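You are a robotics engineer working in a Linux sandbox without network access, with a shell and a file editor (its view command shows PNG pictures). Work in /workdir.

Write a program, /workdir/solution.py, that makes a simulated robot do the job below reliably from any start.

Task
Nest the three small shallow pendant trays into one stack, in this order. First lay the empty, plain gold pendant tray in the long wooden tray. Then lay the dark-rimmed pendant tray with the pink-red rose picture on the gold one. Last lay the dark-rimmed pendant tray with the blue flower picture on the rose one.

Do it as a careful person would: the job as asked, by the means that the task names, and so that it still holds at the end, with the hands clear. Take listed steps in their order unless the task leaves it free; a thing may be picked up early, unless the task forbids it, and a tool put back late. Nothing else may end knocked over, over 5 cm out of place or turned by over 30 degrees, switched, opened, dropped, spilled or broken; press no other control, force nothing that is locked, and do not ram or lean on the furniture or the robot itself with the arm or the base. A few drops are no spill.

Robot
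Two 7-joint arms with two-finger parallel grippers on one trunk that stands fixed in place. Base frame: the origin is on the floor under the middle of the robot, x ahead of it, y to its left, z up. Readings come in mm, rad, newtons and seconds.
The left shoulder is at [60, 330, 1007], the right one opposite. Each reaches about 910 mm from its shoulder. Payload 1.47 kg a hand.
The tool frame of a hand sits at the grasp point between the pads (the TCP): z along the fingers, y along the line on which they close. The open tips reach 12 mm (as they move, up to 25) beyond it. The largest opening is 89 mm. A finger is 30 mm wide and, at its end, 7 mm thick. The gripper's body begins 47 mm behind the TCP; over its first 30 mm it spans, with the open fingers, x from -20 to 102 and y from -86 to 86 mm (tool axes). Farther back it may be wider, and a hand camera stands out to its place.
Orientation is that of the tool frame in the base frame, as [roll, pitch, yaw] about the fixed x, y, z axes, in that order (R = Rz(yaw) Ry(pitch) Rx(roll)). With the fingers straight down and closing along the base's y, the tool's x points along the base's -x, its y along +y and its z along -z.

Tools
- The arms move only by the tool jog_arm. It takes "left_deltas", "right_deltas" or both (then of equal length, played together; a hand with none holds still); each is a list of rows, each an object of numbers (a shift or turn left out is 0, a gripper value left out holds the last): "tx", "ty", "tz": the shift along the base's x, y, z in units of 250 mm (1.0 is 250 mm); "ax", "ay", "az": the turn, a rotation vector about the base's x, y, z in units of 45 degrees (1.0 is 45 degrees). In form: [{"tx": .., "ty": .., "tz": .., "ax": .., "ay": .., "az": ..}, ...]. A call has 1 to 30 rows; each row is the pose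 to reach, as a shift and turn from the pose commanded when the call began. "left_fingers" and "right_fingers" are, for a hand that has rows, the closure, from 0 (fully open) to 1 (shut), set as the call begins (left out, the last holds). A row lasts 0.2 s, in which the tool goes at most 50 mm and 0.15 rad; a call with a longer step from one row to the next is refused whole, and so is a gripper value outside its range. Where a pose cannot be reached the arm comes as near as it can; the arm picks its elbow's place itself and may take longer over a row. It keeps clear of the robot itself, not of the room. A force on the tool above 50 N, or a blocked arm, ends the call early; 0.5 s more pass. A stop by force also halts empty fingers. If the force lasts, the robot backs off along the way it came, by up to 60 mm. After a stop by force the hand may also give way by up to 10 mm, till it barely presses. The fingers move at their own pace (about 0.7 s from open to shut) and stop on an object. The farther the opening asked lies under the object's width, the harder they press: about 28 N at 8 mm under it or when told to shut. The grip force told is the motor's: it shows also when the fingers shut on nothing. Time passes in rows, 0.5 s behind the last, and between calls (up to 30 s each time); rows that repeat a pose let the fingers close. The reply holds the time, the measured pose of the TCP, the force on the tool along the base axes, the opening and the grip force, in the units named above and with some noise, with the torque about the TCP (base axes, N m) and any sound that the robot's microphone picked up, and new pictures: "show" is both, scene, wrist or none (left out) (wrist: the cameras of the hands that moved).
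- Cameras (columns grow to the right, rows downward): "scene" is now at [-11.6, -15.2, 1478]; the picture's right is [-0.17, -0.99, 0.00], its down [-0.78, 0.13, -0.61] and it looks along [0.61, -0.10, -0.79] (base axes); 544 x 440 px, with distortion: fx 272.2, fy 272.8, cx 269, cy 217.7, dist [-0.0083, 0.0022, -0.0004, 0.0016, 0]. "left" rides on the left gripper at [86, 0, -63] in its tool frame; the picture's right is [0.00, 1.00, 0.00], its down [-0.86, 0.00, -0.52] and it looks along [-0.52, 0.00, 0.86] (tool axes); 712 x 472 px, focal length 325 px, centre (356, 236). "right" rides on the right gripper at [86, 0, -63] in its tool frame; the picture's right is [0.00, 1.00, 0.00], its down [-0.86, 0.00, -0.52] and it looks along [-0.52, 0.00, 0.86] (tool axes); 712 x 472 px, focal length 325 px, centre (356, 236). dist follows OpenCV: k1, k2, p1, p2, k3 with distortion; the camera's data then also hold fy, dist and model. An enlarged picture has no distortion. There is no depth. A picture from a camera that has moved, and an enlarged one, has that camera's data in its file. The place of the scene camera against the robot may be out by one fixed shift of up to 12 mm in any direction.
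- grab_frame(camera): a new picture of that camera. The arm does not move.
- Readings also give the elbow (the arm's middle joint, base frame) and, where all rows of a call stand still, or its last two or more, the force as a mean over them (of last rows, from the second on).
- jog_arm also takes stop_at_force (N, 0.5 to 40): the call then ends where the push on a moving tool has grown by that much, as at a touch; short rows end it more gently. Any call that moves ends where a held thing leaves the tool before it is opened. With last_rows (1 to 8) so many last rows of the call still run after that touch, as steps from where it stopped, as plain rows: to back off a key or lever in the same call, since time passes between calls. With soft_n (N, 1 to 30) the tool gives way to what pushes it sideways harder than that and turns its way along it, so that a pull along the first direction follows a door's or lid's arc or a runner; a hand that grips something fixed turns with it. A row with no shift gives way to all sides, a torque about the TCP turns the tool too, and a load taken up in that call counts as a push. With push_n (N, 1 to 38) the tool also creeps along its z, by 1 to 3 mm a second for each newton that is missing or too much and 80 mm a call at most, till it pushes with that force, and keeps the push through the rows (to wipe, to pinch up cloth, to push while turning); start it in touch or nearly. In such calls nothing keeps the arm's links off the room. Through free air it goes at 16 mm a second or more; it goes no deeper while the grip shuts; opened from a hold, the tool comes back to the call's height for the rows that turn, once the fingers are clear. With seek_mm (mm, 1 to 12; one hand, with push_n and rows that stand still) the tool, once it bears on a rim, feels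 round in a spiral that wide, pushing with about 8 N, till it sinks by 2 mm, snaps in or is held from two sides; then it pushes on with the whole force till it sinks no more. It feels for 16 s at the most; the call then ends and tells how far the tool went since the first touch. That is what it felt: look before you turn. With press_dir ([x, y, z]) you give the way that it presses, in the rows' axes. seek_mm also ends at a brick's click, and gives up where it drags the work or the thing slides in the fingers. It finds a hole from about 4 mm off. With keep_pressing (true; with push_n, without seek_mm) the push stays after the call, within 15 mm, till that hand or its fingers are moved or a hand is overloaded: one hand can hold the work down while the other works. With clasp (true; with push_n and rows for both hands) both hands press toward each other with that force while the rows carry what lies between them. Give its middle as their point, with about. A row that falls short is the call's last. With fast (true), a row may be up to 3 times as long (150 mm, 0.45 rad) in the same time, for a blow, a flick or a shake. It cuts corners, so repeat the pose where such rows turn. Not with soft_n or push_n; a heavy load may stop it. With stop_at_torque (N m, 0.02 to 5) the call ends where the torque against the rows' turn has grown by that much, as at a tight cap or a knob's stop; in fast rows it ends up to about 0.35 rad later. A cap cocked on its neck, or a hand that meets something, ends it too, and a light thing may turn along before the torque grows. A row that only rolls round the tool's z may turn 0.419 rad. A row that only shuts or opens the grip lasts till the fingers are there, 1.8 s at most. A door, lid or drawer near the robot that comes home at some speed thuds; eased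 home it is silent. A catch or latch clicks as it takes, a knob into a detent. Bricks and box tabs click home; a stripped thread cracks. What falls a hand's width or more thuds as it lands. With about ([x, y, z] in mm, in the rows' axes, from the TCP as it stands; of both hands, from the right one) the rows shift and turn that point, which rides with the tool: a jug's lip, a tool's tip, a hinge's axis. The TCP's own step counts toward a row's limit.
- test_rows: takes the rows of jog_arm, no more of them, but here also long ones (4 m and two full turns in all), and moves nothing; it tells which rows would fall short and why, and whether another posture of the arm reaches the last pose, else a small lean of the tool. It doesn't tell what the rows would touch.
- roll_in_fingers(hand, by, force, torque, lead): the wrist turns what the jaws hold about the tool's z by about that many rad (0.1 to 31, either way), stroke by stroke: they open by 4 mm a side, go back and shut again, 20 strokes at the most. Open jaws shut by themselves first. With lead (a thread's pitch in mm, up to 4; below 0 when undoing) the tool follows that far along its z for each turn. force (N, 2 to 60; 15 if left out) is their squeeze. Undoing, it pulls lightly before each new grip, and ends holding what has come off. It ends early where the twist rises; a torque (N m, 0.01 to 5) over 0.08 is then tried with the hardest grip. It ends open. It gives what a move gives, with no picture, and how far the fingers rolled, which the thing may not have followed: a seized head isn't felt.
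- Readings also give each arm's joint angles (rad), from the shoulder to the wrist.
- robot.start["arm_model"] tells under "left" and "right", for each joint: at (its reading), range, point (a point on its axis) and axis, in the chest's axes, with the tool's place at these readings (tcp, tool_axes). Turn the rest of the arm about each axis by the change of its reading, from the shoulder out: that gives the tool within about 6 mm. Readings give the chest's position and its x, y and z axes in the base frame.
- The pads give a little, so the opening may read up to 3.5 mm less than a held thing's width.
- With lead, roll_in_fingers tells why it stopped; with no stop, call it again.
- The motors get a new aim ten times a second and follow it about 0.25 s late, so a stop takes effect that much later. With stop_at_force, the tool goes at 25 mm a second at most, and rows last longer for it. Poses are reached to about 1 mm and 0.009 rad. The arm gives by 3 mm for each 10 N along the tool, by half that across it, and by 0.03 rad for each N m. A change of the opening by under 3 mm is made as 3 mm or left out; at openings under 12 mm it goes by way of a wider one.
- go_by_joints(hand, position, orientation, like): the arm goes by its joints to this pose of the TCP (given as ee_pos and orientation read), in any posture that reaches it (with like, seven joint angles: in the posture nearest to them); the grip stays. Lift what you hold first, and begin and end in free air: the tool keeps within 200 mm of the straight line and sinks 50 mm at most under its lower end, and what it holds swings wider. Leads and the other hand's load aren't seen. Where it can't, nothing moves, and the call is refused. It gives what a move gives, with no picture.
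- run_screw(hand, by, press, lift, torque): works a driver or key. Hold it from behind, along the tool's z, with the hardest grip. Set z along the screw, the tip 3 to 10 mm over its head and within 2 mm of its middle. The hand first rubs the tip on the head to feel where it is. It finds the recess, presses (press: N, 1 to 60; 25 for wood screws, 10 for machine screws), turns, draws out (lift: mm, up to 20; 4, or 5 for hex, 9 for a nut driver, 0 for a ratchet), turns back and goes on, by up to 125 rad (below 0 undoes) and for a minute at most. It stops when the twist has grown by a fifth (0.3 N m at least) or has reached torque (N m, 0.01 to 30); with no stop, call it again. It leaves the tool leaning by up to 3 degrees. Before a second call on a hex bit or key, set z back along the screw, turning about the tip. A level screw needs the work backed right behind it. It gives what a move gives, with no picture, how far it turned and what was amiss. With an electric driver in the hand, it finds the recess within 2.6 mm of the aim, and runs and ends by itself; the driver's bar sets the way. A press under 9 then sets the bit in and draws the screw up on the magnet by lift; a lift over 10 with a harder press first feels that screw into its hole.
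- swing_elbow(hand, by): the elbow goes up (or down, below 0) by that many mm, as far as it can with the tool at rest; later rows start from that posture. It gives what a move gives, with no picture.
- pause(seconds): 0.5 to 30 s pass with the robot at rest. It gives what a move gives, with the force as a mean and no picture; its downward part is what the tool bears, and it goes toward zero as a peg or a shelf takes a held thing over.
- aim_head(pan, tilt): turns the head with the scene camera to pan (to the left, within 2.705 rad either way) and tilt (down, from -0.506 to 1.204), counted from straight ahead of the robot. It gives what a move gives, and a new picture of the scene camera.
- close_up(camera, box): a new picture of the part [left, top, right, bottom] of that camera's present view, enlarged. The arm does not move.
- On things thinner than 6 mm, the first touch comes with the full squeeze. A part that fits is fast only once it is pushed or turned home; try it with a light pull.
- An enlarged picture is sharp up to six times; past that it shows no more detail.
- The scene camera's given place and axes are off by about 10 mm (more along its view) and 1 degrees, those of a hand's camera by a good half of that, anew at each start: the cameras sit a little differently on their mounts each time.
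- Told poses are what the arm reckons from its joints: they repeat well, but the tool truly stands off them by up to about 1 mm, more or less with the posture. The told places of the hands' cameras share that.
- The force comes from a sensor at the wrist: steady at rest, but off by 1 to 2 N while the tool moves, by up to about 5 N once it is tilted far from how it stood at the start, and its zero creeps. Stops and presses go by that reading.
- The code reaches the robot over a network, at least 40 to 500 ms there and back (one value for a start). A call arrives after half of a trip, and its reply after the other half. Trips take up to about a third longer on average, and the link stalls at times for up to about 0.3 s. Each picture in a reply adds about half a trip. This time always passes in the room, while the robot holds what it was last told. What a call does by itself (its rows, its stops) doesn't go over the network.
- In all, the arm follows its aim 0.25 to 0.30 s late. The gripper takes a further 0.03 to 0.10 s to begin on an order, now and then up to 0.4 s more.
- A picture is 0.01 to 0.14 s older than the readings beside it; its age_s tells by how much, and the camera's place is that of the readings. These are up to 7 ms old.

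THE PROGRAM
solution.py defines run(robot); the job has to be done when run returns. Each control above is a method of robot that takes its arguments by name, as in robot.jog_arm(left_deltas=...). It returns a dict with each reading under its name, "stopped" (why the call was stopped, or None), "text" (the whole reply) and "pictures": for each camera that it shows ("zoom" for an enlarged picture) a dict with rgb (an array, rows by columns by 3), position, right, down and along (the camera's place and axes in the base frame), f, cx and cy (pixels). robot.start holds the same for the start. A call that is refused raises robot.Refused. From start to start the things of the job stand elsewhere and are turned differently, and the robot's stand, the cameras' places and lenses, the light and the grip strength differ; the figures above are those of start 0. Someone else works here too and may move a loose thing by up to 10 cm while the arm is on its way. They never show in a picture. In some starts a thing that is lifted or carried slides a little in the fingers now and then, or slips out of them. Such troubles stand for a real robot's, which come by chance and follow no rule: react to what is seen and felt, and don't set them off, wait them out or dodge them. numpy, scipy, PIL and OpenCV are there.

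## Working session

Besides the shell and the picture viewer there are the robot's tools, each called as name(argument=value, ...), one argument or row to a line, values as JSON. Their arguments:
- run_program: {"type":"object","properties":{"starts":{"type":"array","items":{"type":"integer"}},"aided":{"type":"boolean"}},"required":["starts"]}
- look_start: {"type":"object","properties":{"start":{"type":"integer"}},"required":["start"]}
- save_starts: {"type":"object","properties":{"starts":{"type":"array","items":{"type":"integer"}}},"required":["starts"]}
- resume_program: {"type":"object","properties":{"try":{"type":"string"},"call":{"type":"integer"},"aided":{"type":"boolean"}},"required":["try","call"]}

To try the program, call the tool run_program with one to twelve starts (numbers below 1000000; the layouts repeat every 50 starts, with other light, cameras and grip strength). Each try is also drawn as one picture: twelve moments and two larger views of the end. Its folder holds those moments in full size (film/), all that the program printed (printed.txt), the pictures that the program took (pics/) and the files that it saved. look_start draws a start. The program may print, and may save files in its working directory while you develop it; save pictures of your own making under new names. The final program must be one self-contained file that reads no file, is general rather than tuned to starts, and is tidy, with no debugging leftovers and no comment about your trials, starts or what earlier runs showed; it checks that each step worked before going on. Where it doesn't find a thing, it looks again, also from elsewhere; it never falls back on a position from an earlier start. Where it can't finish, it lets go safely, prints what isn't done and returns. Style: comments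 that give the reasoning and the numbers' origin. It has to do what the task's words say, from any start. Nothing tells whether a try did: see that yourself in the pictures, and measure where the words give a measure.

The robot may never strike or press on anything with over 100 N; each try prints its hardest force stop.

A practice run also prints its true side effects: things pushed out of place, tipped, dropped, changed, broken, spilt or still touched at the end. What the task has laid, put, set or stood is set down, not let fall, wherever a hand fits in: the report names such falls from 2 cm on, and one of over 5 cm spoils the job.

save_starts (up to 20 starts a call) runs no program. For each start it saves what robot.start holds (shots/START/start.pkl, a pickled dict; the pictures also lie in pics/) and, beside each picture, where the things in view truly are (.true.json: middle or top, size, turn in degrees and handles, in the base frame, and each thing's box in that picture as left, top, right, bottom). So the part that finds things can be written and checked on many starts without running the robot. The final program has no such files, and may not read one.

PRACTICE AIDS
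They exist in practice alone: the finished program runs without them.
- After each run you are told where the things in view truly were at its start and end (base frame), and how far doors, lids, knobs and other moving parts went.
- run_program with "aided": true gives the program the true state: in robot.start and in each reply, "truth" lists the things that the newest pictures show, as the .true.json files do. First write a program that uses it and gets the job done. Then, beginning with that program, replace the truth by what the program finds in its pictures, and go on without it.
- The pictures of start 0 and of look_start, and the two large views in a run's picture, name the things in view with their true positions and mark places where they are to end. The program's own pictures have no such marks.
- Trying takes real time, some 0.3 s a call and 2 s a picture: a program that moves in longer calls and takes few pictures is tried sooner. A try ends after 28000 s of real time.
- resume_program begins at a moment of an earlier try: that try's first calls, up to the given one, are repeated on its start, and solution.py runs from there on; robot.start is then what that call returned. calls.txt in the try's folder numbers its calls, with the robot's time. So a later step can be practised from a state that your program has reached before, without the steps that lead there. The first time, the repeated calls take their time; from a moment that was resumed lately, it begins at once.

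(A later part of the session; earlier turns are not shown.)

```bash
cd /workdir && sed -n 1,420p dev/sol.py
```

```text
"""Nest three pendant trays in the long wooden tray: the gold one, the rose on it, the blue flower on top.

The job runs as rounds of "look, decide, do one thing". A round finds the pendant whose turn it is and
either accepts it as laid, slides it to where it can be gripped, sets it down for the other hand, or lays
it. Since every round begins with a look, a slip or a thing moved by someone else costs only a round.

Lengths are in mm, angles in degrees, places in the base frame.
"""
from collections import namedtuple

import cv2
import numpy as np
from scipy.ndimage import gaussian_filter1d
from scipy.optimize import least_squares
from scipy.spatial.transform import Rotation

GOLD, ROSE, BLUE = ORDER = ("gold", "rose", "blue flower")

# Sizes of the things. A pendant is a 32 x 3 dish with a rim of about 1 and an eyelet of 8 on one side;
# the wooden tray is 270 x 110 x 14, with walls of 5 and a floor of 4.
TABLE, TRAY_FLOOR, WALL_TOP = 760.0, 764.0, 774.0
RADIUS, PICTURE_RADIUS, THICK = 16.0, 14.9, 3.0
EYELET_AT, EYELET_RADIUS = 20.0, 3.5
TRAY_HALF, WALL = np.array([135.0, 55.0]), 5.0

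# The hand. All places of a hand are those of its "tip": the point between the fingertips.
TIP = 25.0                    # the fingertips stand this far beyond the TCP at a pendant's width
WRIST = 260.0                 # from the tip back to the wrist
REACH = 705.0                 # from shoulder to wrist, as planned for; the arm is straight at 721
STRETCH = 716.0               # beyond this the hand leans back toward the shoulder
FULL_GAP = 89.0
OPEN_GAP = 45.0               # 6.5 of play on either side of a pendant, and still fits the tray
WIDE_GAP = 57.0               # also clears an eyelet that points at a finger
GRIP_GAP = 22.0               # 10 under the pendant's width gives the full squeeze
HOLD_GAP = 28.0               # held, the gap reads over this (the pads give up to 3.5); empty, GRIP_GAP
OPEN_TIPS = 1.5               # at OPEN_GAP the fingertips stand this much short of the tip
FINGER_HALF, FINGER_THICK = 15.0, 10.0    # 7 thick at the end, about 10 at the height of the tray's wall
PAD_END = 13.0                # off the fingers' middle; the farthest that a pendant is still held firmly
GRIP_LEANS = (4, 8, 12, 16)   # with more lean, even the low end of a pad passes over a pendant
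TWISTS = np.arange(20.0, 341.0, 5.0)      # the last joint's range leaves out 20 either side of twist 0
FINGERS_DOWN = Rotation.from_matrix(np.diag([-1.0, 1.0, -1.0]))

# Heights of the tip.
CARRY = WALL_TOP + 9          # just over the wall, so that a pendant that slips falls only 2 cm
HOVER = 800.0                 # a close look; what lies below is still seen past the fingers
LOOK = 890.0                  # shows 10 cm all round, as far as a thing may have been moved
SURVEY = 960.0                # shows the whole wooden tray
PARK = np.array([450.0, 660.0, 995.0])    # beside the scene camera's view of the table, over all on it

DISH_HOOK = 11.0              # the edge of the shut fingers meets the rim this far from a pendant's middle
DISH_TOUCH = DISH_HOOK - 4    # and is set into the dish with 4 to spare
SIGHT_OFFSET = 52.0           # the stack is sighted this far toward the hand camera: in full view, eyelets apart
APART = 70.0                  # between pendants' middles: leaves room for the open fingers round one of them
NESTED = 3.0                  # pendants count as nested within a tenth of their width
FLAT = 4.0                    # a pendant with an edge up on another leans by 5.4 at least
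STEEP = 16.0                  # a steeper one has its middle a whole thickness off the ground
ROUNDS = 60                   # a plain job takes 6 rounds; the rest is for slips and slides
ANGLES = np.arange(0.0, 360.0, 4.0)    # rays round a pendant, about 1 apart on its rim

Grip = namedtuple("Grip", "tip twist lean gap floor")


class Mishap(Exception):
    """A step did not work; the next round looks at how things stand."""


class Unfinished(Exception):
    """The job cannot be finished."""


# ---------------------------------------------------------------- geometry

def heading(degrees):
    angle = np.radians(degrees)
    return np.stack([np.cos(angle), np.sin(angle)], -1)


def square_axes(degrees):
    return heading(np.array([degrees, degrees + 90]))


def direction(xy):
    return np.degrees(np.arctan2(xy[..., 1], xy[..., 0]))


def length(vectors):
    return np.linalg.norm(vectors, axis=-1)


def skew(a, b):
    """The angle between two lines, 0 to 90."""
    return np.abs((a - b + 90) % 180 - 90)


def point(xy, z):
    xy = np.asarray(xy, float)[..., :2]
    return np.concatenate([xy, np.broadcast_to(z, xy.shape[:-1])[..., None]], -1)


def grid(low, high, step):
    ticks = (np.arange(a, b + by / 2, by) for a, b, by in np.broadcast(low, high, step))
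    return np.stack(np.meshgrid(*ticks, indexing="ij"), -1)


def finger_sweep(side, gap, step=3):
    """The ground that the fingers pass over from this gap to a pendant's rim, counted from the tip."""
    sweep = grid((-FINGER_HALF, RADIUS), (FINGER_HALF, gap / 2 + FINGER_THICK), step).reshape(-1, 2)
    return np.r_[sweep, -sweep] @ square_axes(side)


class Tray:
    """The outline of the wooden tray."""

    def __init__(self, middle, yaw):
        self.middle, self.yaw = np.array(middle, float), yaw
        self.axes = square_axes(yaw)

    def outside(self, xy):
        """The distance from the outline, below zero within it."""
        beyond = np.abs((xy - self.middle) @ self.axes.T) - TRAY_HALF
        return length(np.maximum(beyond, 0)) + np.minimum(beyond.max(-1), 0)

    def off_wall(self, xy):
        return np.abs(self.outside(xy) + WALL / 2) - WALL / 2

    def carried(self, xy, before):
        """Where a place in the tray is now, if it was at xy when the tray lay as before."""
        turn = (self.yaw - before.yaw + 90) % 180 - 90
        return self.middle + (xy - before.middle) @ square_axes(turn)

    def floor(self, xy):
        return np.where(self.outside(xy) < -WALL / 2, TRAY_FLOOR, TABLE)

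    def takes_hand(self, xy):
        """Whether the open fingers fit between the walls here."""
        return self.outside(xy) < -WALL - OPEN_GAP / 2 - FINGER_THICK


class Disc:
    """The top face of a pendant. Its slope is the way its normal leans, in rad; its eyelet is a direction."""

    def __init__(self, centre, slope=(0.0, 0.0)):
        self.centre, self.slope = np.array(centre, float), np.array(slope, float)
        self.xy, self.top = self.centre[:2], self.centre[2]
        self.tilt = np.degrees(length(self.slope))
        self.flat, self.raised = self.tilt < FLAT, self.tilt > STEEP
        self.axes = Rotation.from_rotvec([-self.slope[1], self.slope[0], 0]).as_matrix().T
        self.eyelet = self.view = None

    def at(self, offsets):
        return self.centre + offsets @ self.axes[:2]

    def rays(self, radii):
        return self.at(heading(ANGLES)[:, None] * np.asarray(radii)[:, None])


# ---------------------------------------------------------------- pictures

class View:
    """A picture with the place and axes of its camera."""

    def __init__(self, picture):
        self.rgb = np.asarray(picture["rgb"], np.float32)
        self.place = np.array(picture["position"], float)
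        self.axes = np.array([picture[name] for name in ("right", "down", "along")], float)
        self.focal = np.array([picture["f"], picture.get("fy", picture["f"])])
        self.middle = np.array([picture["cx"], picture["cy"]])
        self.size = np.array(self.rgb.shape[1::-1])

    def pixels(self, points):
        local = (points - self.place) @ self.axes.T
        return self.middle + self.focal * local[..., :2] / np.maximum(local[..., 2:], 1e-3)

    def colours(self, points):
        """The colours at a table of points, and which of them are in the picture."""
        at = self.pixels(points) - 0.5
        inside = np.clip(at, 0, self.size - 1)
        return cv2.remap(self.rgb, inside.astype(np.float32), None, cv2.INTER_LINEAR), (at == inside).all(-1)

    def box(self, points):
        """The part of the picture to enlarge for these points; a sixth at least, as less is no sharper."""
        at = self.pixels(points).reshape(-1, 2)
        span = np.clip(at.max(0) - at.min(0), self.size / 6, self.size)
        corner = np.clip((at.max(0) + at.min(0) - span) / 2, 0, self.size - span)
        return [int(v) for v in (*corner, *(corner + span))]


class Plan:
    """Pictures redrawn as seen from straight above, for things at height z."""

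    def __init__(self, views, low, high, z, step):
        self.xy, self.step = grid(low, high, step), step
        self.rgb = np.zeros(self.xy.shape[:2] + (3,), np.float32)
        self.seen = np.zeros(self.xy.shape[:2], bool)
        for view in views:
            rgb, seen = view.colours(point(self.xy, z))
            self.rgb[seen & ~self.seen] = rgb[seen & ~self.seen]
            self.seen |= seen

    def band_mean(self, values, distance, inner, outer, reach):
        """Round every cell: the mean of values where distance(offset) is in a band, and the share seen."""
        reach = self.step * np.ceil(reach / self.step)
        distances = distance(grid((-reach, -reach), (reach, reach), self.step))
        kernel = ((distances >= inner) & (distances <= outer)).astype(np.float32)
        total, share = (cv2.filter2D((layer * self.seen).astype(np.float32), -1, kernel / kernel.sum(),
                                     borderType=cv2.BORDER_CONSTANT) for layer in (values, 1))
        return total / np.maximum(share, 0.05), share

    def ring_mean(self, values, inner, outer):
        return self.band_mean(values, length, inner, outer, outer)


def tints(rgb):
    """Yellowness, redness and lightness as logarithms, so that the first two don't change with the light."""
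    r, g, b = np.moveaxis(np.log(rgb + 8), -1, 0)    # the 8 keeps the grain of black parts colourless
    return g - b, r - g, (r + g + b) / 3


def white_balance(view):
    """The gains that take out a camera's colour cast, from the paler half of the table in one picture."""
    plan = Plan([view], (600, -500), (850, 500), TABLE, 4.0)
    if plan.seen.mean() < 0.2:
        return np.ones(3)
    yellow, red, light = tints(plan.rgb[plan.seen])
    pale = light >= np.median(light)
    # With no cast, the whitewash has a redness of 0.065 and a yellowness of 0.115.
    return np.exp(np.clip([0.065 - np.median(red[pale]), 0, np.median(yellow[pale]) - 0.115], -0.2, 0.2))


def goldness(rgb):
    """About 0.6 on gold, 0.45 where it glares, and near 0 on wood, which is as red as it is yellow."""
    yellow, red, _ = tints(rgb)
    return yellow - np.abs(red)


def likeness(rgb, kind):
    """0 to 1: how far a colour is that of this pendant's face."""
    yellow, red, _ = tints(rgb)
    if kind == GOLD:
        return np.clip((goldness(rgb) - 0.1) / 0.35, 0, 1)
    if kind == ROSE:    # red less yellow is 0.8 on the rose and 0 on wood; purple has far less yellow
        return np.clip((red - yellow - 0.25) / 0.3, 0, 1) * (yellow > -0.35)
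    return np.clip((-yellow - 0.05) / 0.2, 0, 1) * (red < 0.1)    # the flower's yellowness is -0.4


def brownness(rgb):
    """About 0.3 on the wooden tray and 0.1 on the whitewashed table."""
    yellow, red, _ = tints(rgb)
    return np.clip(np.minimum(yellow + 0.05, red), 0, 0.35)


def find_blobs(plan, kind):
    """Pendant-sized patches of the right colour as (score, place), best first. A pendant scores near 1."""
    like = likeness(plan.rgb, kind)
    inside, share = plan.ring_mean(like, 0, 14 if kind == GOLD else 11)
    around = plan.ring_mean(like, 17, 26)[0]
    if kind == GOLD:
        score = inside - around
    else:    # a flower fills about half of its picture, and has a dark border
        light = tints(plan.rgb)[2]
        dark = plan.ring_mean(light, 18, 24)[0] - plan.ring_mean(light, 11, 14)[0]
        score = 2 * np.maximum(inside - 3 * around, 0) * np.clip(0.4 + dark, 0, 1)
    score[share < 0.8] = 0
    blobs = []
    while score.max() > 0.15 and len(blobs) < 4:
        cell = np.unravel_index(score.argmax(), score.shape)
        blobs.append((score[cell], plan.xy[cell]))
        score[length(plan.xy - plan.xy[cell]) < 25] = 0
    return blobs


def rim_edges(view, disc, kind, reach, blur):
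    """The best edge on each ray, within reach of the disc's: the gold one's outline, or a picture's border."""
    step, margin = 0.05, 20
    radius = RADIUS if kind == GOLD else PICTURE_RADIUS
    radii = radius + np.arange(-reach / step - margin, reach / step + margin) * step
    points = disc.rays(radii)
    rgb, seen = view.colours(points)
    rgb = gaussian_filter1d(rgb, blur / step, axis=1)
    if kind == GOLD:
        signal = -3 * np.clip(goldness(rgb), 0.05, 0.5)
    else:    # from the black border to the rim, both the light and the share of gold in it jump
        signal = np.log(np.maximum(rgb[..., :2].min(-1) - rgb[..., 2], 0) + 8) + tints(rgb)[2]
    shift = int(2 * blur / step)
    rise = gaussian_filter1d(np.roll(signal, -shift, 1) - np.roll(signal, shift, 1), blur / step, axis=1) * seen
    rays, best = np.arange(len(ANGLES)), margin + rise[:, margin:-margin].argmax(1)
    return points[rays, best], radii[best], rise[rays, best] > 0.3    # grain stays well under 0.3


def on_one_oval(radii, strong):
    """The largest set of edges that one oval (two harmonics through five spread rays) passes within 0.6."""
    count = len(ANGLES)
    waves = np.c_[np.ones(count), heading(ANGLES), heading(2 * ANGLES)]
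    random = np.random.default_rng(0)
    picks = (np.arange(5) * count // 5 + random.integers(0, count, (200, 1)) + random.integers(-5, 6, (200, 5))) % count
    ovals = np.linalg.solve(waves[picks], radii[picks][..., None])[..., 0] @ waves.T
    agree = (np.abs(ovals - radii) < 0.6) & strong
    return agree[agree.sum(1).argmax()]


def rim_misfit(view, disc, kind, edges):
    sight, rays = view.place - disc.centre, edges - view.place
    offsets = sight - rays * ((sight @ disc.axes[2]) / (rays @ disc.axes[2]))[:, None]
    radii = length(offsets)
    if kind != GOLD:
        return radii - PICTURE_RADIUS
    # The side wall that faces the camera may or may not look gold, so the edge may lie anywhere across it.
    side = np.maximum(THICK * (offsets @ sight) / radii / (sight @ disc.axes[2]), 0)
    return radii - np.clip(radii, RADIUS, RADIUS + side)


def fit_pendant(view, kind, disc):
    """The pendant that lies about as disc does, or None. The rim's known size gives its distance."""
    pixel = length(disc.centre - view.place) / view.focal[0]
    blur = np.clip(0.6 * pixel, 0.15, 0.45)
    for reach in (8, 5, 2.5, 2.5 if kind == GOLD else 0.8):
        edges, radii, use = rim_edges(view, disc, kind, reach, blur)
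        rough = reach > 3
        if rough:
            use = on_one_oval(radii, use)
        if use.mean() < 0.3:
            return None
        # An oval fits two tilts; the slope as an extra misfit picks the flatter.
        fit = least_squares(lambda p: np.r_[rim_misfit(view, Disc(p[:3], p[3:]), kind, edges[use]), p[3:]],
                            np.r_[disc.centre, disc.slope], loss="cauchy", f_scale=0.6 if rough else 0.15,
                            x_scale=[1, 1, 5, 0.1, 0.1], max_nfev=40)
        disc = Disc(fit.x[:3], fit.x[3:])
        if disc.tilt > 80:
            return None
    round_share = np.mean(use & (np.abs(rim_misfit(view, disc, kind, edges)) < 0.15 + pixel / 2))
    face = likeness(view.colours(disc.rays(np.sqrt(np.arange(4, 140, 8.0))))[0], kind).mean(1)
    # Fingers may hide a third of the rim. Gold fills its whole face, a flower about half of it.
    if round_share < 0.55 or face.mean() < (0.8 if kind == GOLD else 0.12):
        return None
    # The eyelet is the place where a small ring is gold and its hole or its surroundings are not.
    centres, arcs = heading(ANGLES)[:, None] * EYELET_AT, heading(ANGLES[:, None] + np.arange(-100, 101, 10))
    ring, hole, beyond = (likeness(view.colours(disc.at(centres + radius * arcs))[0], GOLD).mean(1)
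                          for radius in (EYELET_RADIUS, EYELET_RADIUS - 2, EYELET_RADIUS + 2))
    score = ring - np.minimum(hole, beyond)
    if kind != GOLD:    # a neighbour's may lie as near, but its own is 50 (give or take 25) clockwise of the flower
        score += 10 * np.minimum(heading(ANGLES + 50 - direction(face @ heading(ANGLES)))[:, 0], heading(25)[0])
    disc.eyelet, disc.view = ANGLES[score.argmax()], view
    return disc


def overhang(disc, layers):
    """How far a pendant under this one lies off its middle; 0 if no rim shows beside the stack."""
    lower = disc.centre - [0, 0, THICK]
    sight = (disc.view.place - lower)[:2] / (disc.view.place - lower)[2]
    shifts = grid((-24, -24), (24, 24), 0.5).reshape(-1, 1, 2)
    rim, beyond = (shifts + radius * heading(ANGLES[::2]) for radius in (RADIUS - 0.5, RADIUS + 1.5))
    heights = np.linspace(THICK, -THICK * layers, 5)
    shows = np.min([length(rim + height * sight) for height in heights], 0) > RADIUS + 0.5
    on_rim, off_rim = (likeness(disc.view.colours(lower + point(at, 0))[0], GOLD) for at in (rim, beyond))
    # An arc has to be a third of the circle at least, so that eyelets alone stay under a half.
    score = ((on_rim - off_rim) * shows).sum(1) / np.maximum(shows.sum(1), shows.shape[1] / 3)
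    return length(shifts[score.argmax(), 0]) if score.max() > 0.5 else 0.0


def is_nested(disc, layers):
    """Whether a pendant lies flat on so many others, with none of them sticking out under it."""
    return layers == 0 or (disc.flat and overhang(disc, layers) <= NESTED)


def find_tray(views, low, high):
    """Where an outline of the tray's size best parts brown from not brown; None if it does nowhere."""
    plan = Plan(views, low, high, (TABLE + WALL_TOP) / 2, 4.0)
    light = tints(plan.rgb)[2]
    brown = brownness(plan.rgb) * (1 + np.clip(np.median(light) - light, 0, 0.5))    # brown streaks are lighter
    best, tray = 0.08, None    # half of what the tray scores
    for yaw in range(0, 180, 5):
        (inside, share), (around, _) = (plan.band_mean(brown, Tray((0, 0), yaw).outside, *band, 170)
                                        for band in ((-24, 0), (0, 20)))
        score = (inside - around) * np.minimum(share / 0.8, 1)
        cell = np.unravel_index(score.argmax(), score.shape)
        if score[cell] > best:
            best, tray = score[cell], Tray(plan.xy[cell], yaw)
    return tray


def refine_tray(view, tray):
    """The same in narrow bands along the outline that this camera sees, good to a mm or two."""
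    spots, normals = [], []
    for normal in ((1, 0), (-1, 0), (0, 1), (0, -1)):
        along = np.abs(normal[::-1])
        half = TRAY_HALF @ along - 4
        spots.append(TRAY_HALF * normal + np.arange(-half, half, 3.0)[:, None] * along)
        normals.append(np.broadcast_to(normal, spots[-1].shape))
    spots, normals = np.vstack(spots), np.vstack(normals)

    def browner_outside(pose, band):
        axes = Tray(pose[:2], pose[2]).axes
        xy, out = pose[:2] + spots @ axes, normals @ axes
        # The outline is the foot of a wall that faces the camera, and the rounded top of one that faces away.
        z = np.where(((view.place[:2] - xy) * out).sum(1) > 0, TABLE, WALL_TOP - 2)
        across = np.linspace(-band, band, 12)
        rgb, seen = view.colours(point(xy[:, None] + across[:, None] * out[:, None], z[:, None]))
        return np.mean(brownness(rgb) @ np.sign(across) * seen.all(1))

    pose = np.r_[tray.middle, tray.yaw]
    for band, step in ((8, 3.0), (4, 1.0)):    # a quarter of a degree moves the ends by 0.6 mm
        poses = pose + step * grid((-3, -3, -3), (3, 3, 3), 1).reshape(-1, 3) * [1, 1, 0.25]
        pose = min(poses, key=lambda pose: browner_outside(pose, band))
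    return Tray(pose[:2], pose[2])


def find_front_edge(plan):
    """The table's near edge as (x at y = 0, slope): the line where dark, yellow wood turns into the pale top."""
    yellow, _, light = tints(plan.rgb)
    x, y = plan.xy[..., 0], plan.xy[..., 1]
    band, lines = int(16 / plan.step), []    # the table's front face looks about twice that wide
    for slope in np.arange(-0.12, 0.121, 0.005):
        row = np.round((x - slope * y - x.min()) / plan.step).astype(int)
        use = plan.seen & (row >= 0) & (np.abs(y) < 450)
        paleness = np.bincount(row[use], (light - 2 * yellow)[use]) / np.maximum(np.bincount(row[use]), 1)
        rise = np.convolve(paleness[:len(paleness) // 2], [1] * band + [-1] * band, "valid")
        lines.append((rise.max(), x.min() + (rise.argmax() + band) * plan.step, slope))
    return np.array(max(lines)[1:])
```

```bash
cd /workdir && sed -n 420,800p dev/sol.py
```

```text
class Camera:
    """A camera of the robot. For a hand's camera, mount holds how it sits off its told place and axes."""

    def __init__(self, robot, name, arm=None):
        self.robot, self.name, self.arm = robot, name, arm
        self.mount = np.zeros(6)    # shift and rotation vector, in the tool's axes
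        self.calibrated = False
        self.gains = white_balance(View(robot.start["pictures"][name]))

    def corrected(self, picture):
        view = View(picture)
        view.rgb = (view.rgb * self.gains).astype(np.float32)
        if self.arm:
            view.place += self.arm.rotation.apply(self.mount[:3])
            view.axes = Rotation.from_rotvec(self.arm.rotation.apply(self.mount[3:])).apply(view.axes)
        return view

    def grab(self):
        return self.corrected(self.robot.grab_frame(camera=self.name)["pictures"][self.name])

    def enlarge(self, view, points):
        return self.corrected(self.robot.close_up(camera=self.name, box=view.box(points))["pictures"]["zoom"])

    def measure(self, view, kind, guess):
        """The pendant that lies about as guess does, fitted in an enlarged picture; else None."""
        disc = fit_pendant(self.enlarge(view, Disc(guess.centre).rays([30.0])), kind, guess)
        # The round charms on the table are a fifth wider, so they would seem a sixth nearer than they are.
        if disc and abs(length(disc.centre - view.place) / length(guess.centre - view.place) - 1) < 0.11:
            return disc
        return None

    def search(self, view, kind, near, radius, top=TRAY_FLOOR):
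        """The pendant within radius of near, or None; of look-alikes the nearer are tried first."""
        blobs = find_blobs(Plan([view], near - radius - 30, near + radius + 30, top, 1.5), kind)
        for _, xy in sorted(blobs, key=lambda blob: length(blob[1] - near) / 300 - blob[0]):
            disc = self.measure(view, kind, Disc(point(xy, top)))
            if disc:
                return disc
        return None

    def calibrate(self, sightings, top):
        """Fit the mount so that sightings (tool rotation, disc) of one pendant, whose top is known, agree."""
        told = [(rotation, disc.view.place - rotation.apply(self.mount[:3]),
                 Rotation.from_rotvec(-self.mount[3:]).apply(rotation.inv().apply(disc.centre - disc.view.place)))
                for rotation, disc in sightings]

        def misfit(p):
            places = [place + rotation.apply(p[:3] + Rotation.from_rotvec(p[3:6]).apply(ray))
                      for rotation, place, ray in told]
            # A sighting is good to 0.5 mm, the mount's place to about 8 mm and its axes to 0.01 rad.
            return np.r_[(places - point(p[6:], top)).ravel(), p[:3] * 0.5 / 8, p[3:6] * 0.5 / 0.01]

        fit = least_squares(misfit, np.r_[self.mount, sightings[0][1].xy], x_scale=[1] * 3 + [0.01] * 3 + [1] * 2)
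        if np.abs(fit.fun).max() < 2.5:    # else the pendant was moved in between
            self.mount, self.calibrated = fit.x[:6], True


# ---------------------------------------------------------------- arms

class Arm:
    """An arm, moved by the place of its tip, its twist and its lean.

    The twist is the hand's turn about the vertical, 0 with the hand camera toward the shoulder. Counted that
    way it follows the last joint, so paths that stay within TWISTS never meet that joint's stops.
    The lean is a level vector: the way the wrist leans from over the tip, as long as the angle.
    """

    def __init__(self, robot, side):
        self.robot, self.side, self.reply = robot, side, robot.start
        self.sign = 1 if side == "left" else -1
        self.shoulder = np.array(robot.start["chest position"]) + robot.start["arm_model"][side]["point"][0]
        self.camera = Camera(robot, side, self)
        self.parked = False
        self.height_error = 0.0    # how much too high the tip is told (2 at most), as last felt on the ground

    def reading(self, name):
        return self.reply[f"{self.side}_{name}"]

    @property
    def rotation(self):
        return Rotation.from_euler("xyz", self.reading("orientation"))

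    @property
    def tip(self):
        return self.reading("ee_pos") + self.rotation.apply([0, 0, TIP])

    @property
    def lean(self):
        back = self.rotation.apply([0, 0, -1])
        return heading(direction(back)) * np.degrees(np.arctan2(length(back[:2]), back[2]))

    @property
    def twist(self):
        turn = (self.attitude(self.tip, 0, self.lean).inv() * self.rotation).as_rotvec(degrees=True)
        return -turn[2] % 360

    @property
    def corner_drop(self):
        """How far the low corner of the fingers' end lies under the tip."""
        return np.abs(self.rotation.as_matrix()[2, :2]) @ [FINGER_HALF, 7]

    def distance(self, xy):
        return length(xy[..., :2] - self.shoulder[:2])

    def camera_side(self, xy, twist):
        """The direction from the tip to the hand camera; the jaws close square to it."""
        return direction(xy[..., :2] - self.shoulder[:2]) + 180 + twist

    def attitude(self, tip, twist, lean):
        return (Rotation.from_rotvec([-lean[1], lean[0], 0], degrees=True)
                * Rotation.from_euler("z", self.camera_side(tip, twist) - 180, degrees=True) * FINGERS_DOWN)

    def within_reach(self, xy, z):
        """The nearest place to xy at height z that the upright hand reaches."""
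        radius = np.sqrt(REACH ** 2 - (z + WRIST - self.shoulder[2]) ** 2)
        return point(self.shoulder[:2] + (xy - self.shoulder[:2]) * min(1, radius / self.distance(xy)), z)

    def least_lean(self, xy):
        angle = np.degrees(np.arcsin(np.clip((self.distance(xy) - STRETCH) / WRIST, 0, 0.5)))
        return angle * heading(direction(self.shoulder[:2] - xy[:2]))

    def jog(self, rows, gap=None, **options):
        if gap is not None:
            options[f"{self.side}_fingers"] = 1 - gap / FULL_GAP
        self.reply = self.robot.jog_arm(**{f"{self.side}_deltas": rows}, **options)
        self.parked = False
        return self.reply["stopped"]

    def go(self, tip, twist=None, lean=None, step=45.0, **options):
        """Go straight to a pose in rows of step mm and 7 degrees at most; tell why it stopped early, if so."""
        start = np.r_[self.tip, self.twist, self.lean]
        end = np.r_[tip, start[3] if twist is None else twist, self.least_lean(tip) if lean is None else lean]
        turn = abs(end[3] - start[3]) + length(end[4:] - start[4:]) + np.degrees(length(end[:2] - start[:2]) / 450)
        count = int(max(length(end[:3] - start[:3]) / step, turn / 7)) + 1
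        path = np.linspace(start, end, count + 1)[1:]
        for part in np.array_split(path, -(-count // 30)):
            rows = []
            for pose in part:
                attitude = self.attitude(pose[:3], pose[3], pose[4:])
                shift = pose[:3] - attitude.apply([0, 0, TIP]) - self.reading("ee_pos")
                turn = (attitude * self.rotation.inv()).as_rotvec(degrees=True)
                rows.append(dict(zip(("tx", "ty", "tz", "ax", "ay", "az"), np.r_[shift / 250, turn / 45].tolist())))
            stopped = self.jog(rows, **options)
            if stopped:
                return stopped
        return None

    def move(self, tip, twist=None, lean=None, **options):
        """Go through free air, and make sure of arriving."""
        stopped = self.go(tip, twist, lean, **options)
        if stopped or length(self.tip - tip) > 6:
            raise Mishap(stopped or "the hand fell short")

    def touch_down(self, tip, lean=None):
        """Lower the tip onto what it should meet at tip; tell how much higher it met something, or None."""
        # Briskly to 6 mm over it, then at 1.5 mm a row, so that the late stop overshoots by 2 mm only.
        for height, step, force in ((6, 5.0, 3.0), (-8, 1.5, 1.5)):
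            if self.go(tip + [0, 0, height], lean=lean, step=step, stop_at_force=force):
                return self.tip[2] - tip[2]
        return None

    def rub(self, tip, end, twist, lean=None, step=45.0):
        """Touch down on a pendant at tip, and bear on it while going to the place end and to this twist."""
        # A pendant's rim is only 0.5 high and needs a steady 2 N; from about 5 N the light wooden tray would
        # come along. The force is told up to 5 N off, so those count from what is told in free air.
        push = max(self.reading("force")[2] + 2.0, 1.0)
        early = self.touch_down(tip, lean)
        if early is None or early > 7:
            raise Mishap("the fingers did not come down on the pendant")
        self.go(point(end, self.tip[2]), twist, lean, step, push_n=float(push), press_dir=[0, 0, -1])

    def sink(self, place, lean=None):
        """Gently down, till the fingers' end is at exactly this height; tell the height of the tip for that."""
        tip = place + [0, 0, self.corner_drop + self.height_error]
        self.move(tip, lean=lean, step=2.0, stop_at_force=2.0)
        for _ in range(8):    # a pose is reached to about 1 mm, but told to 0.1
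            if abs(self.tip[2] - tip[2]) > 0.3:
                self.go((tip + self.tip) / 2, lean=lean)    # by halves, as so short a step tends to overshoot
        return tip[2]

    def set_gap(self, gap):
        self.jog([{"tz": 0.0}], gap)

    def rise(self, z):
        """Straight up to z if the hand is lower, keeping its lean."""
        if self.tip[2] < z - 2:
            self.go(point(self.tip, z), lean=self.lean, step=15.0)

    def look_from(self, xy, z, twist=None, gap=FULL_GAP):
        """A picture from over xy, or from as near as the arm gets."""
        self.rise(HOVER)
        self.move(self.within_reach(xy, z), twist, gap=gap)
        return self.camera.grab()

    def home(self):
        """To the parking place, in the posture with the elbow up and the arm in one upright plane."""
        tip = PARK * [1, self.sign, 1]
        attitude = self.attitude(tip, 40, (0, 0))
        bearing = np.radians(direction(tip - self.shoulder))
        posture = [-self.sign * bearing, -0.1, 0, 2.0, 0, 1.25, self.sign * np.radians(40 - 180)]
        try:
            self.reply = self.robot.go_by_joints(
                hand=self.side, position=(tip - attitude.apply([0, 0, TIP])).tolist(),
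                orientation=attitude.as_euler("xyz").tolist(), like=[float(angle) for angle in posture])
        except self.robot.Refused:
            self.go(tip, 40)
        self.parked = True

    def park(self):
        if not self.parked:
            self.rise(HOVER)
            self.go(self.within_reach(self.tip[:2], max(self.tip[2], LOOK)), gap=FULL_GAP)
            self.go(PARK * [1, self.sign, 1], 40)
            self.home()


# ---------------------------------------------------------------- the job

class Job:
    def __init__(self, robot):
        self.robot = robot
        self.arms = [Arm(robot, "left"), Arm(robot, "right")]
        self.scene = Camera(robot, "scene")
        self.last_seen = {}         # kind -> place
        self.obstacles = []         # other pendants near the one in question
        self.tray = None
        self.edge = None            # the table's front edge: x at y = 0, and slope
        self.surveyed = False       # whether tray and edge are still as the scene camera told them
        self.pin = None             # (the goal, how the tray lay then)
        self.level = 0              # how many pendants lie as they should
        self.set_down = {}          # kind -> where a hand has let go of it at its goal
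        self.holding = None         # (arm, where its pendant lay) while one is in the fingers
        self.tried = []             # where the pendant whose turn it is lay at each go at it

    # ---- finding things

    def survey(self, tilt=0.75):
        """Find all with the scene camera. Its places can be 35 mm out, so they only tell the hands where to look."""
        for arm in self.arms:
            arm.park()
        view = View(self.robot.aim_head(pan=0.0, tilt=tilt)["pictures"]["scene"])
        low, high = np.array([400.0, -700.0]), np.array([980.0, 700.0])    # all that the arms can get at
        tiles = [self.scene.enlarge(view, point(grid((low[0], y - 270), (high[0], y + 270), 20), TABLE))
                 for y in (0, 470, -470)]
        plan = Plan(tiles, low, high, TABLE + THICK, 2.0)
        self.edge = find_front_edge(plan)
        self.tray, self.surveyed = find_tray(tiles, low, high), True
        for kind in ORDER[self.level:]:
            blobs = [xy for _, xy in find_blobs(plan, kind)]
            proven = (xy for xy in blobs if self.scene.measure(view, kind, Disc(point(xy, TABLE + THICK))))
            self.last_seen[kind] = next(proven, blobs[0] if blobs else None)

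    def survey_tray(self):
        for tilt in (0.75, 0.9, 0.6):
            self.survey(tilt)
            if self.tray:
                return
        raise Unfinished("the wooden tray is not to be seen")

    def measure_tray(self, arm):
        for _ in range(3):
            # The camera looks across the hand, so a far tray shows only while it is on the shoulder's side.
            near, twist = self.tray.middle, arm.twist
            if arm.distance(near) > REACH:
                twist = min(twist, 40) if twist < 180 else max(twist, 320)
            view = arm.look_from(near + 50 * heading(arm.camera_side(near, twist)), SURVEY, twist)
            tray = find_tray([view], near - 280, near + 280)
            if tray is None:
                self.survey_tray()
                continue
            self.tray = refine_tray(view, tray)
            shift = self.tray.middle - near
            if self.surveyed and length(shift) < 60:    # the scene camera's error is the same at the edge
                self.edge[0] += shift[0]
            self.surveyed = False
            if length(shift) < 45:    # else part of it may have been out of view
                if self.level == 0 and length(self.goal() - self.pin[0]) > 10:
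                    self.choose_goal()
                return
        raise Mishap("the hand camera does not find the wooden tray")

    def places_to_look(self, kind):
        if self.last_seen[kind] is not None:
            yield self.last_seen[kind]
        self.survey_tray()
        if self.last_seen[kind] is not None:
            yield self.last_seen[kind]
        for y in (450, 150, -150, -450):    # then the whole front of the table, a hand's view at a time
            yield np.array([self.edge[0] + 130, y])

    def locate(self, kind):
        """Find a pendant with the calibrated camera of the hand that is to deal with it."""
        for xy in self.places_to_look(kind):
            # It may lie farther off, or lean so that it shows only from another side.
            outlook, other_outlooks = (LOOK, None), [(SURVEY, 60), (LOOK, 180), (LOOK, 290)]
            for _ in range(10):
                arm = self.take_arm(xy)
                view = arm.look_from(xy, *outlook)
                disc = arm.camera.search(view, kind, xy, 170)
                if disc is None:
                    if not other_outlooks:
                        break
                    outlook = other_outlooks.pop(0)
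                    continue
                close = outlook[0] == LOOK and length(disc.xy - xy) < 40
                xy = self.last_seen[kind] = disc.xy
                outlook = LOOK, None
                if close and not arm.camera.calibrated:
                    self.calibrate(arm, kind, disc)
                elif close and self.arm_for(xy) is arm:
                    self.note_obstacles(view, kind, xy)
                    return arm, disc
        raise Unfinished(f"the {kind} pendant is not to be found")

    def note_obstacles(self, view, kind, xy):
        plan = Plan([view], xy - 200, xy + 200, TRAY_FLOOR, 2.0)
        self.obstacles = [at for other in ORDER if other != kind for score, at in find_blobs(plan, other)
                          if score > 0.4 and length(at - xy) > RADIUS]

    def see_again(self, arm, view, kind, disc):
        """A closer look at a pendant, which also tells that nobody has moved it meanwhile."""
        seen = arm.camera.measure(view, kind, disc)
        if seen is None and disc.raised:    # from close by, that may be seen edge on
            return disc
        if seen is None or length(seen.xy - disc.xy) > 6:
            raise Mishap(f"the {kind} pendant is not where it was seen")
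        return seen

    def calibrate(self, arm, kind, disc):
        """A hand camera sits up to 15 mm off its told place; one pendant seen from three poses tells how."""
        sightings = [(arm.rotation, disc)]
        for height, twist in ((LOOK, 105), (HOVER, 65), (LOOK, 25)):
            seen = arm.camera.search(arm.look_from(disc.xy, height, twist), kind, disc.xy, 30)
            if seen:
                sightings.append((arm.rotation, seen))
        if len(sightings) < 3:
            return
        if self.tray.off_wall(disc.xy) < 70:    # too near to tell what it lies on
            self.measure_tray(arm)
        layers = self.level + 1 if disc.flat and length(disc.xy - self.goal()) < 2 * RADIUS else 1
        lean = 0 if disc.flat else RADIUS * np.sin(length(disc.slope))
        arm.camera.calibrate(sightings, self.tray.floor(disc.xy) + layers * THICK + lean)

    # ---- choosing hands and places

    def others(self, kind):
        return [at for other, at in self.last_seen.items() if other != kind and at is not None]

    def choose_goal(self):
        """Near the tray's middle and clear of the other pendants; within reach of an arm, or better of both."""
        offsets = grid((-90, -10), (90, 10), 5).reshape(-1, 2)    # where the open fingers fit, with 7 to spare
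        spots = self.tray.middle + offsets @ self.tray.axes
        nearer, farther = np.sort([arm.distance(spots) for arm in self.arms], 0)
        # Beyond 60, a pendant that falls behind the stack would be cornered.
        cost = (np.abs(offsets) @ [1, 4] + 3 * np.maximum(np.abs(offsets[:, 0]) - 60, 0) + 60 * (farther > REACH - 5)
                + 10 * np.maximum([nearer - REACH + 5, RADIUS - self.off_edge(spots)], 0).sum(0))
        for at in self.others(GOLD):
            cost += 20 * (self.tray.outside(at) < 0) * np.maximum(APART - length(spots - at), 0)
        self.pin = spots[cost.argmin()], self.tray

    def goal(self):
        """Where the pendant whose turn it is has to go. That place moves with the tray."""
        return self.tray.carried(*self.pin)

    def can_lay(self, arm):
        """Whether this arm reaches the goal, or else comes nearest to that."""
        goal = self.goal()
        return arm.distance(goal) <= max(STRETCH, min(other.distance(goal) for other in self.arms) + 10)

    def arm_for(self, xy):
        """One that can take a pendant from this place to the goal, else the nearer; rather the one at work."""
        def drawbacks(arm):
            # The hand cameras differ by up to 3: a lead of 10 keeps them from passing a pendant to and fro.
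            distance = arm.distance(xy) + (5 if arm.parked else -5)
            return distance > REACH or not self.can_lay(arm), distance + 50 * (arm.parked and distance < REACH)

        return min(self.arms, key=drawbacks)

    def take_arm(self, xy):
        """The arm for this place, with the other out of its way."""
```

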